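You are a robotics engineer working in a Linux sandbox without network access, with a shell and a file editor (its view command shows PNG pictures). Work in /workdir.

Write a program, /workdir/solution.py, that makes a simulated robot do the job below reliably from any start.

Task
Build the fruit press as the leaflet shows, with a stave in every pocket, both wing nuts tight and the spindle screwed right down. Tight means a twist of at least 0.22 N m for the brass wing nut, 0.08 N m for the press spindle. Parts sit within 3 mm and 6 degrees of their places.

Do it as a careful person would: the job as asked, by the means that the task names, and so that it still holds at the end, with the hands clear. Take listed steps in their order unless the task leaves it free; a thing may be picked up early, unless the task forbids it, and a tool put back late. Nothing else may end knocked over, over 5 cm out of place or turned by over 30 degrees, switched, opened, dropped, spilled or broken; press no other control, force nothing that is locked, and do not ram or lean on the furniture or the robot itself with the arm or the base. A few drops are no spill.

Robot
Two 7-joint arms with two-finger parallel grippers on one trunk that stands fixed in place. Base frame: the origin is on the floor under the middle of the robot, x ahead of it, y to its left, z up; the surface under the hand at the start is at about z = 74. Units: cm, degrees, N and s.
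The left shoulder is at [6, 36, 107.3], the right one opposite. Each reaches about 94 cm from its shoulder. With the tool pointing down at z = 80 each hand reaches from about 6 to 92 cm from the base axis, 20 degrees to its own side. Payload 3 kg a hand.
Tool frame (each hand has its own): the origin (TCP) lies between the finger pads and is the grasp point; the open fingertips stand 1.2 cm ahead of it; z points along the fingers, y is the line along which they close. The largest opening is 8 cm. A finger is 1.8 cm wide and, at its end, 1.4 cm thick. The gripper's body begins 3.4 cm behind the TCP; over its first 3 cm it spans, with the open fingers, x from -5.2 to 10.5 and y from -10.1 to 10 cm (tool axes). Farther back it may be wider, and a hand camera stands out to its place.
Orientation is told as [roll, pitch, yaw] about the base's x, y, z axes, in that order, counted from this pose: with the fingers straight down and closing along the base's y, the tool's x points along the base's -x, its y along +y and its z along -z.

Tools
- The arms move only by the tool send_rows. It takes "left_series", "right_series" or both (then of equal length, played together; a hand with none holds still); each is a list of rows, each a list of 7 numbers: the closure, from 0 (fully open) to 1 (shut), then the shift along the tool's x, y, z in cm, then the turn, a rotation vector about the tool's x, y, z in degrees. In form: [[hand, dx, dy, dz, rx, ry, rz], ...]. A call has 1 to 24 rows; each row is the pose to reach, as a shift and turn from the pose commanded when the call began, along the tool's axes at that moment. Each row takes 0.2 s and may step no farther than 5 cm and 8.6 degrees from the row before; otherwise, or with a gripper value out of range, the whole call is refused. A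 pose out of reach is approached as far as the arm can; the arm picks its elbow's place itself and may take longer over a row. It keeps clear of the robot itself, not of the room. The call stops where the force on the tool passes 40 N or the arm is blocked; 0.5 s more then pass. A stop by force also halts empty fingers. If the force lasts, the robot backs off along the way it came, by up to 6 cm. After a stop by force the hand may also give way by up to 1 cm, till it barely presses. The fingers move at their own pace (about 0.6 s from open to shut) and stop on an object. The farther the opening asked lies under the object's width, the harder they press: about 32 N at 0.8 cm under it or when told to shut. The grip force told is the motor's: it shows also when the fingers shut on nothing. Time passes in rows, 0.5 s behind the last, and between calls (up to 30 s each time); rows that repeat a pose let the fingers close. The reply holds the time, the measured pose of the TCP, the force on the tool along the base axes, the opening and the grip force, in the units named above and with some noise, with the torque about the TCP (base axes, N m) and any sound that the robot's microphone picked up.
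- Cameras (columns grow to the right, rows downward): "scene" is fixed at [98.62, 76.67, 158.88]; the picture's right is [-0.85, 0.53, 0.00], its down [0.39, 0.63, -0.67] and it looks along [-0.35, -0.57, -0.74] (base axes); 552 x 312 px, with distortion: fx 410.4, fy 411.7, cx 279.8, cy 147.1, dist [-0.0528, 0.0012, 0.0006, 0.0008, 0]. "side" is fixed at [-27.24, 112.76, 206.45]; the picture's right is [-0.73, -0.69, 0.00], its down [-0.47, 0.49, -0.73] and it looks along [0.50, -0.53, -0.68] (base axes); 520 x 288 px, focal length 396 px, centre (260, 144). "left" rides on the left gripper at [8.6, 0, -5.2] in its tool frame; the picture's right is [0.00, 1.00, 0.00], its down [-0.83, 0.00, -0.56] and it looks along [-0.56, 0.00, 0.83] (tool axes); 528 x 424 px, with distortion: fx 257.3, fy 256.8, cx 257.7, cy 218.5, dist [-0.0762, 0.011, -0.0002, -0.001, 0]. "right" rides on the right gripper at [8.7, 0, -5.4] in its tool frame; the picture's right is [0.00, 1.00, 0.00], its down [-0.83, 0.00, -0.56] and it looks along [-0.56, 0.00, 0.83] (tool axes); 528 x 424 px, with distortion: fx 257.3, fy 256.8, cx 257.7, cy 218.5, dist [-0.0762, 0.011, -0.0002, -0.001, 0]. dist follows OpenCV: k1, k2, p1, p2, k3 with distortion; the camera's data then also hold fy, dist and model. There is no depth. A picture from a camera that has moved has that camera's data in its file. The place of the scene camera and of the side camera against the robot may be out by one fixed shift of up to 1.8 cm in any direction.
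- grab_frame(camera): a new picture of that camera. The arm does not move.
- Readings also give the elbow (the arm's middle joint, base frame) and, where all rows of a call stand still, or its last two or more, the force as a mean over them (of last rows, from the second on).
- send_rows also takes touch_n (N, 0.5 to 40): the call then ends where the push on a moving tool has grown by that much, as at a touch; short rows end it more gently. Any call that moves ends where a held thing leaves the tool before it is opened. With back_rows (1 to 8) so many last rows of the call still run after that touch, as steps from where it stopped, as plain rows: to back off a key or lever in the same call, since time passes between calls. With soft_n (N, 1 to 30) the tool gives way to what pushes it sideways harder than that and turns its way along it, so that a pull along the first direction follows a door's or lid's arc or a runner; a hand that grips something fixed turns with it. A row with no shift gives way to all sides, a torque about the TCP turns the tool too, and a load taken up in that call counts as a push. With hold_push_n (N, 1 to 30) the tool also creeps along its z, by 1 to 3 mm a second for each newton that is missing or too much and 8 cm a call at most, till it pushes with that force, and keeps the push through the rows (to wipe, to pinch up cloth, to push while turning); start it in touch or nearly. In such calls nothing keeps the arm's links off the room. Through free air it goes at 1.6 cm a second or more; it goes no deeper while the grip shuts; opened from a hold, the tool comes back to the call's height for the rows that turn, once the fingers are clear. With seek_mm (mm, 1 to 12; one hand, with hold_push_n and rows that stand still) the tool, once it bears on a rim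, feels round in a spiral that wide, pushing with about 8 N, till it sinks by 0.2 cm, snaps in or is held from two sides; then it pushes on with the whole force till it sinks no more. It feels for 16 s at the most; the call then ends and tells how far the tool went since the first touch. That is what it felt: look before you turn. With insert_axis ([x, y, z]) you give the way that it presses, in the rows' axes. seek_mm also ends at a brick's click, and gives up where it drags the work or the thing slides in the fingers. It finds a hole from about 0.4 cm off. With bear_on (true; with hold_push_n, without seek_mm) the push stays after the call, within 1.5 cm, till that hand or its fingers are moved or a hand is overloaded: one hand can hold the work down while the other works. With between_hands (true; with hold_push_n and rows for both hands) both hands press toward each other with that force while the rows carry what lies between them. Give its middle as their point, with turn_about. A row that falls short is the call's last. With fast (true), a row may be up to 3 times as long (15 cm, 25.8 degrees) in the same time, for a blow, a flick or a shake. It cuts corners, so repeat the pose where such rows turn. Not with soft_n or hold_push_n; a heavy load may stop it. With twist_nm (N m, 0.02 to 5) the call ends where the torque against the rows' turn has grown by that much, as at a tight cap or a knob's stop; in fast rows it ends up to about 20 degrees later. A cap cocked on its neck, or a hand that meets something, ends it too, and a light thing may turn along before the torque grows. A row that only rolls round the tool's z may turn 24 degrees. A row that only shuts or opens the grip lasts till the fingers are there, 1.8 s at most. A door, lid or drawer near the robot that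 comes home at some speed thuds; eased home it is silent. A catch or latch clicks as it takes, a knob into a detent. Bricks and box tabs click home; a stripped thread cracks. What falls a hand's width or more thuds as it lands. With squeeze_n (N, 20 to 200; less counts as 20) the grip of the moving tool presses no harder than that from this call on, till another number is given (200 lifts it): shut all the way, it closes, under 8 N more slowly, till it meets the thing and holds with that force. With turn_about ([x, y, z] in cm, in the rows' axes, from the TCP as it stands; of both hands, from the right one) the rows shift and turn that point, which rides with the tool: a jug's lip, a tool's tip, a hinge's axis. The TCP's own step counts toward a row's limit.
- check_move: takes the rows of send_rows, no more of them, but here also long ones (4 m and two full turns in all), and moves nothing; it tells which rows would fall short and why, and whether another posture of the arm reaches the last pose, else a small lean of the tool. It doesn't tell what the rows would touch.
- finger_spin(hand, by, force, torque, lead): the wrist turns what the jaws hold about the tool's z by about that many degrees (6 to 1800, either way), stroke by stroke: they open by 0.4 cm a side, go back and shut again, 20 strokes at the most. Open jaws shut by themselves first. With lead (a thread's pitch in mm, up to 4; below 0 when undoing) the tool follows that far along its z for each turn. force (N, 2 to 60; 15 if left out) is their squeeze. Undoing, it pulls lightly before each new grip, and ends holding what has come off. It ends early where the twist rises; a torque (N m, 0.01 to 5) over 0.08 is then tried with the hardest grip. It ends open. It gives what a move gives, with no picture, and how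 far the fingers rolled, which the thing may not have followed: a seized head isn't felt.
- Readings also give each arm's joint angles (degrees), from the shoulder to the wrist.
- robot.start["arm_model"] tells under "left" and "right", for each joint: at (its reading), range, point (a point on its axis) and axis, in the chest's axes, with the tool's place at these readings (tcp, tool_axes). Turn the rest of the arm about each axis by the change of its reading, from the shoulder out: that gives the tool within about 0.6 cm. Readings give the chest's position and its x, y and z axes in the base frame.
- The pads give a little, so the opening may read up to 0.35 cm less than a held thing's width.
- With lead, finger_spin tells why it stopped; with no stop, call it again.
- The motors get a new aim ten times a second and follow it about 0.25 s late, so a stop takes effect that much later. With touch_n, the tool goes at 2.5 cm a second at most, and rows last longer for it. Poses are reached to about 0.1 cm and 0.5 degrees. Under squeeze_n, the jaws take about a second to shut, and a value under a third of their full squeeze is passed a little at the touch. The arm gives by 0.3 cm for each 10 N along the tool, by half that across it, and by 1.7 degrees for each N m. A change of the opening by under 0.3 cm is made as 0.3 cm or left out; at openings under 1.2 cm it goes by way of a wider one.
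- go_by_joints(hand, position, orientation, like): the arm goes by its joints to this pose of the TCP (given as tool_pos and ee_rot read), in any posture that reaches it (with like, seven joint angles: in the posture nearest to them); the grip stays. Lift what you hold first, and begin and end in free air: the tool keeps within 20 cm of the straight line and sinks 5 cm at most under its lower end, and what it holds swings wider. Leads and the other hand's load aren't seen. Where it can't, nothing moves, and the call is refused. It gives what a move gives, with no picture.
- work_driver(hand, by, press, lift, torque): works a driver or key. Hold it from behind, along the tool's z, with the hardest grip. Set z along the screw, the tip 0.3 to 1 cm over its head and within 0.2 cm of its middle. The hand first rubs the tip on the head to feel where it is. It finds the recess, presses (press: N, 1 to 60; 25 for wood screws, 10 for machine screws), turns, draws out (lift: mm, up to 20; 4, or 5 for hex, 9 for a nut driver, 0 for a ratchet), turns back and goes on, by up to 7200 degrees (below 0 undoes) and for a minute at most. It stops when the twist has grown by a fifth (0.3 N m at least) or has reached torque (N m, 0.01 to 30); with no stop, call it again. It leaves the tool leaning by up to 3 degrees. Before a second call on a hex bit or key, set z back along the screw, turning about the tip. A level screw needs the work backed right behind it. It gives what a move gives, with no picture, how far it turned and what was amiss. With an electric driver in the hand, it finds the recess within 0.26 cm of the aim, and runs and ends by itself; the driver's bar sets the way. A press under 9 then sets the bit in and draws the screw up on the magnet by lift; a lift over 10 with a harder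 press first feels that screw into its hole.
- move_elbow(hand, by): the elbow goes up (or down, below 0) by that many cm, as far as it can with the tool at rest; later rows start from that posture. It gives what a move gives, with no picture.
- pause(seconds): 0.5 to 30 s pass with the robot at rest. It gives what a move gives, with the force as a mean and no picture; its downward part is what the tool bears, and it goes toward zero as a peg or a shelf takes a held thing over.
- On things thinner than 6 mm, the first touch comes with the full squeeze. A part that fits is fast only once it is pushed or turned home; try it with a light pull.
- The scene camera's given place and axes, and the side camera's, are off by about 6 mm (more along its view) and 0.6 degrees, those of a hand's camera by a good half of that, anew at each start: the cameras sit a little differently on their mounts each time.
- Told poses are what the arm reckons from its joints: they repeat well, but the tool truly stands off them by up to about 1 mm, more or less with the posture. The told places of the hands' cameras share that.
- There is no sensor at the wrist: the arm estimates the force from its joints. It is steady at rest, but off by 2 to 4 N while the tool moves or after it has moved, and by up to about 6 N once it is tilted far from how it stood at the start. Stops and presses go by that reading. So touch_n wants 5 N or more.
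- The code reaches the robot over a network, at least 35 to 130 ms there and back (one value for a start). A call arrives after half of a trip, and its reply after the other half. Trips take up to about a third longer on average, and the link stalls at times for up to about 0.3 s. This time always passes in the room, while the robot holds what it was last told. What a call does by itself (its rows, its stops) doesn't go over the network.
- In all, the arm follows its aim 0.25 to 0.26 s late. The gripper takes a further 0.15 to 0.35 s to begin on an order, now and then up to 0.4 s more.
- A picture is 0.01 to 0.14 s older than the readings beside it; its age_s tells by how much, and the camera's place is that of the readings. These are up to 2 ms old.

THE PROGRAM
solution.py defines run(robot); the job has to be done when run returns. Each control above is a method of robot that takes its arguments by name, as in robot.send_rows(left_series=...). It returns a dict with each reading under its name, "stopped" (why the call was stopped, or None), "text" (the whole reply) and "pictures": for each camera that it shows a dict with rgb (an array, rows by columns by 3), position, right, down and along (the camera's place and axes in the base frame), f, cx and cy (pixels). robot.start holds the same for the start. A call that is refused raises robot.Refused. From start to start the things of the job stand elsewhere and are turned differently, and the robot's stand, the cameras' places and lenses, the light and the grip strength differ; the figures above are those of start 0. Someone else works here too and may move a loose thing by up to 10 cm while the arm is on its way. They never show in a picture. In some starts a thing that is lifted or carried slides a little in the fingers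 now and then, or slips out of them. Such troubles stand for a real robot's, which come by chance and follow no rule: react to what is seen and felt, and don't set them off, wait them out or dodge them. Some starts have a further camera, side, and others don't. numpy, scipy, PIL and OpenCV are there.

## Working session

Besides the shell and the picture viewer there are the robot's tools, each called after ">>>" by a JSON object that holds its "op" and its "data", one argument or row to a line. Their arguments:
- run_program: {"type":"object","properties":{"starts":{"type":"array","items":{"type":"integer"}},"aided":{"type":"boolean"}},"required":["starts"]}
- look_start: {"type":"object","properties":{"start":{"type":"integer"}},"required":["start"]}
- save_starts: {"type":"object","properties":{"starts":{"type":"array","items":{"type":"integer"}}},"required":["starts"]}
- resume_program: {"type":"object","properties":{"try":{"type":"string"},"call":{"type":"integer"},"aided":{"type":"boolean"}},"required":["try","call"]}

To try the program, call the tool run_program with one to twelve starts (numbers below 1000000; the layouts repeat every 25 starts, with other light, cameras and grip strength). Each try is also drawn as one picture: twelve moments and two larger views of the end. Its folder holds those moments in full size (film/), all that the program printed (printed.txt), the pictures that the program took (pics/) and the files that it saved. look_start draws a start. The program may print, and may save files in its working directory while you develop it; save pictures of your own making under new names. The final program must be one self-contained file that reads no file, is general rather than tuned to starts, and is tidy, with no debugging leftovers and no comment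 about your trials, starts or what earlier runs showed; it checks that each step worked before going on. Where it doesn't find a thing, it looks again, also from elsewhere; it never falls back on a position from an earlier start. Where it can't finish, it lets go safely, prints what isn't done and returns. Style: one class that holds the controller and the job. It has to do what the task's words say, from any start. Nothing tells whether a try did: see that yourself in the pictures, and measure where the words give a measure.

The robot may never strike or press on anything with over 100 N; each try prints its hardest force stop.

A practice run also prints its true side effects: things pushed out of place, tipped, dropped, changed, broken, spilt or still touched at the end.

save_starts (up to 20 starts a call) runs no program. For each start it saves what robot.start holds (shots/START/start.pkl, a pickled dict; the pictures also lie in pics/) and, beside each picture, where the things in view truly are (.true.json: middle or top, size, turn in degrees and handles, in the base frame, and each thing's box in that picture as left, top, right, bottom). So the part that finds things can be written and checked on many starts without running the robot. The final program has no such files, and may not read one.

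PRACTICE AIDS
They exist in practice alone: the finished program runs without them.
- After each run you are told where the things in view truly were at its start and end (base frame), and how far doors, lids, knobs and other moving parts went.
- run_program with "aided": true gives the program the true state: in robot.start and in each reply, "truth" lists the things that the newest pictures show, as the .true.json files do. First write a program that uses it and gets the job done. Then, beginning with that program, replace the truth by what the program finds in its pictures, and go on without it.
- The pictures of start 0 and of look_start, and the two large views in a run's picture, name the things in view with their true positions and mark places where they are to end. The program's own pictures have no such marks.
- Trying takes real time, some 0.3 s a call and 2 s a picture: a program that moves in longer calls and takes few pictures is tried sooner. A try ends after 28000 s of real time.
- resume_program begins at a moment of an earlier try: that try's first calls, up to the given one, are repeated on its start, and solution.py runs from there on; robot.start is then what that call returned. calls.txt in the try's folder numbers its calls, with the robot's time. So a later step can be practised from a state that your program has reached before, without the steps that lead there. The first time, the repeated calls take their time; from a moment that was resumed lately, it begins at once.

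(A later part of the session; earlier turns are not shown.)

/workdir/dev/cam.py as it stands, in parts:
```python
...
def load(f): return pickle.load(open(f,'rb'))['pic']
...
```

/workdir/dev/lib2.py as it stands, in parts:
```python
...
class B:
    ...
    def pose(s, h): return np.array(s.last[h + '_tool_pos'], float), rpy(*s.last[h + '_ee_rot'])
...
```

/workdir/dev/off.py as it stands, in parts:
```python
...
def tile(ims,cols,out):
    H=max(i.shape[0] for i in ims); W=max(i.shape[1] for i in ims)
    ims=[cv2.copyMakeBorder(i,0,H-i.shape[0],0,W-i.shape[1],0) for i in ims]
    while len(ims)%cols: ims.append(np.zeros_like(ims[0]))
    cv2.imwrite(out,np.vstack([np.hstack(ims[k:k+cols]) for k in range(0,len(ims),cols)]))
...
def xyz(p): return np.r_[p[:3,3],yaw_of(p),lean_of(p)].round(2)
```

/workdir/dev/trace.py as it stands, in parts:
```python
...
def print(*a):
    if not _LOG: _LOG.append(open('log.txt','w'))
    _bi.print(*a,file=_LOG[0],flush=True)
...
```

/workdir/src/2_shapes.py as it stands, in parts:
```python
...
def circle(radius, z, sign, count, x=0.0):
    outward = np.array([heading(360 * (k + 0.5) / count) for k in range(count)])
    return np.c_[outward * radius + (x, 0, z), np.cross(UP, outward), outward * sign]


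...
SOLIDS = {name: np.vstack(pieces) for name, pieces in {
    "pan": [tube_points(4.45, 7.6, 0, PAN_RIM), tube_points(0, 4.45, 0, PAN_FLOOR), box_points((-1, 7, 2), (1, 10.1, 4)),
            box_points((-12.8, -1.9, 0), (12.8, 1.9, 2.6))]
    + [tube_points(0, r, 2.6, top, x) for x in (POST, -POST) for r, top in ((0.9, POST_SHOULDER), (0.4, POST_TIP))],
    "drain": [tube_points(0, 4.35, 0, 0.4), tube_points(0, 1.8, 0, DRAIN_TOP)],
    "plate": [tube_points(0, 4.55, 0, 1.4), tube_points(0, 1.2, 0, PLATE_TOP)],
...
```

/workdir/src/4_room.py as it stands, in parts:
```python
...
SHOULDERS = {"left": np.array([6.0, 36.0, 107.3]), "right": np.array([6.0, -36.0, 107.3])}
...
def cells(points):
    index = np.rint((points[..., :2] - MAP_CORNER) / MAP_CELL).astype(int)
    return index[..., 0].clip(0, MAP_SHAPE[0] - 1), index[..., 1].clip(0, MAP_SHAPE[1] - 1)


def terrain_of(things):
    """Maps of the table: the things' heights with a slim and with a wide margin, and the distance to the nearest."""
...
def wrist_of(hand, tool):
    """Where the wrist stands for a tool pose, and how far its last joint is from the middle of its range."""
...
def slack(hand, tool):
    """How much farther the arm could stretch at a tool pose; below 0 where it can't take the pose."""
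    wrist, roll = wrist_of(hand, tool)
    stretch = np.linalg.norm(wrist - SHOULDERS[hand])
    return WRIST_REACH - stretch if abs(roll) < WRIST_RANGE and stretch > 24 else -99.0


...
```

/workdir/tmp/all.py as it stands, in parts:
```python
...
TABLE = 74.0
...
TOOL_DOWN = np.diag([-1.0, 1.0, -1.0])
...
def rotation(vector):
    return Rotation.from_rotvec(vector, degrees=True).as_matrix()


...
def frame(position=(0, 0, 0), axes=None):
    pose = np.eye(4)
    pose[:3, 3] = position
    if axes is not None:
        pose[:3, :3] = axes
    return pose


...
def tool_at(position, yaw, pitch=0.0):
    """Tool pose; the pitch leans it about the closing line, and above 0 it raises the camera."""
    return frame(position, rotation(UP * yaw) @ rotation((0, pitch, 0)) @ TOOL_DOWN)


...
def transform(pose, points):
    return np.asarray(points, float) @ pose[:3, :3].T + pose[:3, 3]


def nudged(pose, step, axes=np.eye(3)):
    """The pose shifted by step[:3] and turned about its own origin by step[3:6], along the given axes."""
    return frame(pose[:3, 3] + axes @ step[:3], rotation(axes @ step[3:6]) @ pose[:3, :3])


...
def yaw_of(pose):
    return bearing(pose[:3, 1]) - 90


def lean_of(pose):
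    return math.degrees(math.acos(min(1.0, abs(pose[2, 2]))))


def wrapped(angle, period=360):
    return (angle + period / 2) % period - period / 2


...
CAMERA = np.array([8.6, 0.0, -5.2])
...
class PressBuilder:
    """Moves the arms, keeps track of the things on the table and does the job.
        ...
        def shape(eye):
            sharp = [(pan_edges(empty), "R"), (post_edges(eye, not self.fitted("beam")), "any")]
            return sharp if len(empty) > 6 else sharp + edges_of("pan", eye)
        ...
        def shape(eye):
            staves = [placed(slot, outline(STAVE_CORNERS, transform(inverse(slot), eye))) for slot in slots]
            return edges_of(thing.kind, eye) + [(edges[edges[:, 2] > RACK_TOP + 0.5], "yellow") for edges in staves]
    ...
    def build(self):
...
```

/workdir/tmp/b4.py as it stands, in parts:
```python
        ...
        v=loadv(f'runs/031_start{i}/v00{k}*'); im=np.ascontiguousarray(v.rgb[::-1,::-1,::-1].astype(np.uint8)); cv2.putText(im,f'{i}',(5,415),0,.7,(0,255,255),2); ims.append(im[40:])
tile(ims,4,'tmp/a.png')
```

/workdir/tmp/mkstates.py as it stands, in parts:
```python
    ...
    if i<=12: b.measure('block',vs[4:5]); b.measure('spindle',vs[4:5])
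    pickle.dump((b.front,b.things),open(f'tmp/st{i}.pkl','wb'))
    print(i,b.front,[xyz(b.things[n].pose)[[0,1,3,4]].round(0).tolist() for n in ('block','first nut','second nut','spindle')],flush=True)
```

```bash
cd /workdir && cat > tmp/sim.py <<'EOF'
# kinematic dry run of the planning: sim.py N.. (states tmp/stN.pkl); N+100*k = jittered copy
exec(open('dev/off.py').read())
V='-v' in sys.argv
class Fake:
    class Refused(Exception): pass
    def __init__(s):
        s.p={'left':tool_at((44.3,36.5,103),0),'right':tool_at((48.4,-3.5,102),0)}; s.g={'left':8.,'right':8.}; s.width=0; s.n=0; s.notes=[]; s.start=s.read(); s.b=None
        s.start['pictures']={h:{'position':transform(s.p[h],CAMERA)} for h in s.p}
    def read(s,stopped=None,text=''):
        r={'stopped':stopped,'text':text}
        for h in s.p:
            r[h+'_tool_pos']=s.p[h][:3,3].copy(); r[h+'_ee_rot']=Rotation.from_matrix(s.p[h][:3,:3]@TOOL_DOWN).as_euler('xyz',degrees=True); r[h+'_finger_gap']=s.g[h]; r[h+'_torque']=[0,0,s.g[h]<4]
        return r
    def send_rows(s,**k):
        h='left' if 'left_series' in k else 'right'; p0=s.p[h]; s.n+=1
        for r in k[h+'_series']:
            q=p0@frame(r[1:4],rotation(r[4:7])); s.g[h]=8*(1-r[0]) if r[0]<1 else s.width-.1
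            sl=slack(h,q)
            if sl<-1.0:
                s.notes.append(f'REACH {h} {xyz(q)} {sl:.1f} w{wrist_of(h,q)[1]:.0f}'); return s.read(None,'out of reach')
            s.p[h]=q
        return s.read('x' if k.get('touch_n')==9 or 'twist_nm' in k else None)
def sim(i):
    R=Fake(); b=PressBuilder(R); b.front,th=pickle.load(open(f'tmp/st{i%100}.pkl','rb')); log=[]
    if i>=100:
        rg=np.random.default_rng(i)
        for n in th:
            if th[n].kind in('stave','leaflet','rack'): continue
            for _ in range(20):
                q=nudged(th[n].pose,np.r_[rg.normal(0,1,2),0,0,0,rg.normal(0,12)]); T=terrain_of([t for m,t in th.items() if m!=n]); P=transform(q,SOLIDS[th[n].kind])
                if (T.slim[cells(P)]<=np.maximum(P[:,2],TABLE)+.01).all() and transform(q,SOLIDS[th[n].kind].mean(0))[0]>b.front+1.5: th[n].pose=q; break
    b.survey=lambda:setattr(b,'things',th)
    b.look=lambda h:1; b.measure=lambda *a:True; b.measure_load=lambda v:True; b.fit_pan=lambda *a:True
    tk=b.take
    def take(n,p):
        R.width=p.grasp.width; tk(n,p)
        if V or b.things[n].kind!='stave' or p.cost>3: log.append(f"{n[:6]}:{p.hand[0]}{lean_of(b.things[n].pose@p.grasp.tool):.0f}/{p.cost:.1f}")
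    b.take=take; sd=b.set_down
    def set_down(g): log.append(f'>({g[0,3]:.0f},{g[1,3]:.0f})'); sd(g)
    b.set_down=set_down; wp=b.workplace
    def workplace():
        r=wp(); log.append('pan stays' if r is None else f"pan {r.hand[0]} {(r.goal-b.things['pan'].pose)[:2,3].round(0)} {wrapped(yaw_of(r.goal)-yaw_of(b.things['pan'].pose)):.0f}"); return r
    b.workplace=workplace; la=b.look_at; cnt=[0,0]
    out=[]; globals()['print']=lambda *a:out.append(a[0]) if 'in place' not in a[0] else 0
    t=time.time()
    try: b.build()
    finally: del globals()['print']
    print(i,f'{time.time()-t:.0f}s c{R.n}',' '.join(log),'|',list(dict.fromkeys(out)),R.notes[:3],flush=True); return b
if __name__=='__main__':
    for i in [int(a) for a in sys.argv[1:] if a[0]!='-']: b=sim(i)
EOF
(python3 tmp/sim.py 1 2 3 4 5 6 7 8 9 10 11 12 > tmp/s1.txt 2>&1 &) ; timeout 560 python3 tmp/sim.py 13 14 15 16 17 18 19 20 22 23 24 > tmp/s2.txt 2>&1; cut -c1-420 tmp/s1.txt tmp/s2.txt
```

```text
1 9s c204 pan l [-12.   0.] -45 first :r0/1.5 >(72,-20) drain:l0/2.0 stave :l0/3.2 stave :l0/3.2 stave :l0/3.2 stave :l0/3.3 stave :l0/3.5 stave :l0/3.3 stave :l0/3.2 | ["Trouble: the hoop can't be reached.", 'Not done: hoop, plate, beam, first nut, second nut, spindle.'] []
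2 51s c303 pan l [-12.  -4.] 15 first :r0/1.7 >(71,-24) plate:l12/1.4 >(74,48) drain:l0/1.8 stave :l0/3.3 stave :l0/3.3 stave :l0/3.3 stave :l0/3.3 stave :l0/3.4 stave :l0/3.4 stave :l0/3.4 hoop:r0/4.5 plate:l0/1.8 beam:r0/0.8 first :r0/1.4 second:r0/3.3 | ["Trouble: the spindle can't be reached.", 'Not done: spindle.'] []
3 12s c336 pan stays first :r0/2.9 >(62,-40) spindl:r0/3.2 >(55,-48) spindl:r40/1.0 drain:l0/1.8 stave :l0/3.3 stave :l0/3.2 stave :l0/3.2 stave :l0/3.1 stave :l0/3.4 stave :l0/3.5 stave :l0/3.3 hoop:r0/2.0 plate:l0/1.8 beam:r0/0.1 first :r0/1.4 second:r0/2.2 spindl:r0/1.6 | ['The press is built.'] []
4 14s c396 pan l [-8.  0.] 15 first :r0/1.3 >(63,-32) spindl:r0/2.5 >(55,-9) spindl:r40/1.1 drain:l0/1.8 stave :l0/3.2 stave :l0/3.3 stave :l0/3.3 stave :l0/3.3 stave :l0/3.4 stave :l0/3.4 stave :l0/3.3 hoop:r0/1.8 plate:l0/1.9 beam:r0/0.0 first :r0/2.4 second:r0/1.5 second:r0/1.6 second:r0/1.6 second:r0/1.6 second:r0/1.6 second:r0/1.6 | ['Trouble: the fingers missed the second nut.', 'Not done: second nut, spindle.'
5 10s c356 pan stays spindl:r0/0.9 >(40,-36) spindl:r40/0.7 drain:l0/1.8 stave :l0/3.2 stave :l0/3.4 stave :l0/3.2 stave :l0/3.3 stave :l0/3.3 stave :l0/3.3 stave :l0/3.1 hoop:l0/2.9 plate:l0/1.9 beam:r0/1.1 first :l0/1.9 first :l0/1.6 first :l0/1.6 first :l0/1.6 first :l0/1.6 first :l0/1.6 | ['Trouble: the fingers missed the first nut.', 'Not done: first nut, second nut, spindle.'] []
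6 64s c388 pan l [-8.  4.] -60 plate:l22/2.3 >(75,52) drain:l36/5.0 >(79,24) drain:l0/1.8 stave :l0/3.3 stave :l0/3.2 stave :l0/3.2 stave :l0/3.3 stave :l0/3.5 stave :l0/3.3 stave :l0/3.3 hoop:r0/3.1 plate:l0/1.8 beam:r0/0.8 first :r0/1.4 second:r0/2.7 second:l0/1.6 second:l0/1.6 second:l0/1.6 second:l0/1.6 second:l0/1.6 | ['Trouble: the fingers missed the second nut.', 'Not done: second nut, spindle.'] []
7 11s c395 pan l [-6. -2.] -45 spindl:r0/1.7 >(54,-28) spindl:r40/0.7 drain:l0/1.8 stave :l0/3.2 stave :l0/3.1 stave :l0/3.3 stave :l0/3.4 stave :l0/3.4 stave :l0/3.4 stave :l0/3.3 hoop:r0/2.4 plate:l0/1.8 beam:r0/0.8 first :r0/3.3 second:r0/1.5 second:l0/1.5 second:l0/1.6 second:l0/1.6 second:l0/1.6 second:l0/1.6 | ['Trouble: the fingers missed the second nut.', 'Not done: second nut, spindle.'] []
8 9s c310 pan l [-14.  -4.] -45 spindl:r0/4.5 >(62,-44) spindl:r40/1.1 drain:l0/2.1 stave :l0/3.2 stave :l0/3.2 stave :l0/3.3 stave :l0/3.3 stave :l0/3.4 stave :l0/3.4 stave :l0/3.3 hoop:r0/2.4 plate:l0/1.8 beam:r32/3.9 >(91,-40) beam:r32/3.9 >(91,-40) beam:r32/3.9 >(91,-40) | ['Trouble: the right hand was stopped on its way: out of reach.', 'Not done: beam, first nut, second nut, spindle.'] ['REACH right [  70.63   
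9 11s c338 pan stays first :r0/1.7 >(62,-36) spindl:r0/2.5 >(55,-13) spindl:r40/0.8 drain:l0/1.8 stave :l0/3.2 stave :l0/3.2 stave :l0/3.4 stave :l0/3.4 stave :l0/3.3 stave :l0/3.3 stave :l0/3.2 hoop:r0/1.9 plate:l0/1.8 beam:r0/0.1 first :r0/1.7 second:r0/1.4 spindl:r0/1.6 | ['The press is built.'] []
13 37s c78 pan l [-4. -2.] 15 spindl:r0/2.6 >(71,-32) spindl:r40/1.2 plate:l32/3.5 >(74,16) | ["Trouble: the drain can't be reached.", 'Not done: drain, stave 1, stave 2, stave 3, stave 4, stave 5, stave 6, stave 7, stave 8, stave 9, stave 10, stave 11, stave 12, hoop, plate, beam, first nut, second nut, spindle.'] []
14 6s c2  | ['Trouble: there is no place for the pan that both hands reach.', 'Not done: drain, stave 1, stave 2, stave 3, stave 4, stave 5, stave 6, stave 7, stave 8, stave 9, stave 10, stave 11, stave 12, hoop, plate, beam, first nut, second nut, spindle.'] []
15 10s c334 pan l [-4. -4.] -30 spindl:r0/3.0 >(67,-40) spindl:r40/0.8 drain:l0/1.7 stave :l0/3.2 stave :l0/3.1 stave :l0/3.3 stave :l0/3.3 stave :l0/3.5 stave :l0/3.4 stave :l0/3.2 hoop:r0/2.4 plate:l0/1.8 beam:r0/0.2 first :r0/2.6 second:r0/1.4 spindl:r0/1.8 | ['The press is built.'] []
16 42s c285 pan stays drain:l30/3.9 >(74,52) drain:l0/1.7 stave :l0/3.2 stave :l0/3.4 stave :l0/3.6 stave :l0/3.8 stave :l0/4.0 stave :l0/3.7 stave :l0/3.2 hoop:r0/2.1 plate:l0/2.7 beam:r0/0.0 first :r0/1.6 second:r0/1.5 | ["Trouble: the spindle can't be reached.", 'Not done: spindle.'] []
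17 12s c401 pan l [-8. -2.] -45 second:r0/1.6 >(51,-24) spindl:r0/2.6 >(51,-46) spindl:r40/0.7 drain:l0/2.2 stave :l0/3.3 stave :l0/3.3 stave :l0/3.2 stave :l0/3.3 stave :l0/3.5 stave :l0/3.4 stave :l0/3.3 hoop:r12/2.7 plate:l0/1.8 beam:r0/0.7 first :r0/1.5 second:r0/3.2 second:l0/1.5 second:l0/1.6 second:l0/1.6 second:l0/1.6 second:l0/1.6 | ['Trouble: the fingers missed the second nut.', 'Not done: second nut, spind
18 48s c399 pan l [-4.  0.] 0 spindl:r0/1.7 >(58,-48) spindl:r40/0.7 plate:l12/1.5 >(75,52) drain:l12/2.9 stave :l0/3.4 stave :l0/3.3 stave :l0/3.2 stave :l0/3.3 stave :l0/3.7 stave :l0/3.9 stave :l0/3.8 hoop:r0/2.7 plate:l0/1.8 beam:r22/2.3 first :r0/1.4 second:r0/2.5 second:l0/1.5 second:l0/1.6 second:l0/1.6 second:l0/1.6 second:l0/1.6 | ['Trouble: the fingers missed the second nut.', 'Not done: second nut, spindle
19 10s c389 pan l [-12.  -6.] -45 spindl:r0/3.4 >(66,-36) spindl:r40/0.7 drain:l0/1.8 stave :l0/3.3 stave :l0/3.1 stave :l0/3.3 stave :l0/3.3 stave :l0/3.4 stave :l0/3.3 stave :l0/3.3 hoop:r0/2.9 plate:l0/1.8 beam:r0/0.1 first :r0/2.2 second:r0/1.5 second:r0/1.6 second:r0/1.6 second:r0/1.6 second:r0/1.6 second:r0/1.6 | ['Trouble: the fingers missed the second nut.', 'Not done: second nut, spindle.'] []
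20 35s c77 pan l [-2. -2.] 60 second:r0/0.3 >(73,-28) spindl:r40/2.4 plate:l22/3.0 >(80,32) | ["Trouble: the drain can't be reached.", 'Not done: drain, stave 1, stave 2, stave 3, stave 4, stave 5, stave 6, stave 7, stave 8, stave 9, stave 10, stave 11, stave 12, hoop, plate, beam, first nut, second nut, spindle.'] []
22 9s c307 pan l [-6. -4.] -60 spindl:r0/3.2 >(54,-56) spindl:r40/1.1 drain:l12/2.8 stave :l0/3.2 stave :l0/3.2 stave :l0/3.3 stave :l0/3.3 stave :l0/3.4 stave :l0/3.4 stave :l0/3.3 hoop:r0/2.8 plate:l0/1.8 beam:r0/1.3 >(72,-41) beam:r0/1.3 >(72,-41) beam:r0/1.3 >(72,-41) | ['Trouble: the right hand was stopped on its way: out of reach.', 'Not done: beam, first nut, second nut, spindle.'] ['REACH right [  65.13   18.
23 10s c334 pan r [-2.  0.] 0 spindl:r0/2.5 >(54,-10) spindl:r40/0.8 drain:l0/1.8 stave :l0/3.2 stave :l0/3.2 stave :l0/3.2 stave :l0/3.2 stave :l0/3.5 stave :l0/3.3 stave :l0/3.2 hoop:r0/2.1 plate:l0/1.8 beam:r0/0.0 first :r0/1.5 second:r0/2.5 spindl:r0/1.7 | ['The press is built.'] []
24 8s c333 pan l [-10.  -2.] 0 spindl:r0/3.4 >(61,-56) spindl:r40/0.8 drain:l0/2.0 stave :l0/3.3 stave :l0/3.2 stave :l0/3.1 stave :l0/3.3 stave :l0/3.4 stave :l0/3.3 stave :l0/3.2 hoop:r0/2.2 plate:l0/2.2 beam:r0/0.1 first :r0/1.5 second:r0/2.4 spindl:r0/1.7 | ['The press is built.'] []
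```

```bash
cd /workdir && cut -c1-300 tmp/s1.txt | tail -3; cat > tmp/top2.py <<'EOF'
exec(open('dev/off.py').read())
def topview(front,th,label,sc=3.2):
    im=np.full((int(85*sc),int(150*sc),3),60,np.uint8)
    def px(P): return np.c_[(75-P[:,1])*sc,(118-P[:,0])*sc].astype(int)
    im[int((118-front)*sc):]=(20,40,70)
    for h,c in (('left',(255,150,0)),('right',(0,150,255))): cv2.circle(im,tuple(px(SHOULDERS[h][None])[0]),int(79.5*sc),c,1)
    for n,t in sorted(th.items(),key=lambda a:a[1].kind!='leaflet'):
        P=transform(t.pose,SOLIDS[t.kind]); P=P[np.argsort(P[:,2])]; q=px(P); ok=(q>=0).all(1)&(q[:,0]<im.shape[1])&(q[:,1]<im.shape[0])
        im[q[ok,1],q[ok,0]]=cv2.applyColorMap(np.uint8(np.clip((P[ok,2]-74)*16+40,0,255))[:,None],cv2.COLORMAP_TURBO)[:,0]
    cv2.putText(im,str(label),(5,20),0,.7,(255,255,255),2); return im
if __name__=='__main__':
    tile([topview(*pickle.load(open(f'tmp/st{i}.pkl','rb')),i) for i in sys.argv[1:]],3,'tmp/a.png')
EOF
python3 tmp/top2.py 1 2 11 13 14 16 20 10 12
```

```text
7 11s c395 pan l [-6. -2.] -45 spindl:r0/1.7 >(54,-28) spindl:r40/0.7 drain:l0/1.8 stave :l0/3.2 stave :l0/3.1 stave :l0/3.3 stave :l0/3.4 stave :l0/3.4 stave :l0/3.4 stave :l0/3.3 hoop:r0/2.4 plate:l0/1.8 beam:r0/0.8 first :r0/3.3 second:r0/1.5 second:l0/1.5 second:l0/1.6 second:l0/1.6 second:l0/1.
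8 9s c310 pan l [-14.  -4.] -45 spindl:r0/4.5 >(62,-44) spindl:r40/1.1 drain:l0/2.1 stave :l0/3.2 stave :l0/3.2 stave :l0/3.3 stave :l0/3.3 stave :l0/3.4 stave :l0/3.4 stave :l0/3.3 hoop:r0/2.4 plate:l0/1.8 beam:r32/3.9 >(91,-40) beam:r32/3.9 >(91,-40) beam:r32/3.9 >(91,-40) | ['Trouble: the right h
9 11s c338 pan stays first :r0/1.7 >(62,-36) spindl:r0/2.5 >(55,-13) spindl:r40/0.8 drain:l0/1.8 stave :l0/3.2 stave :l0/3.2 stave :l0/3.4 stave :l0/3.4 stave :l0/3.3 stave :l0/3.3 stave :l0/3.2 hoop:r0/1.9 plate:l0/1.8 beam:r0/0.1 first :r0/1.7 second:r0/1.4 spindl:r0/1.6 | ['The press is built.'] 
```

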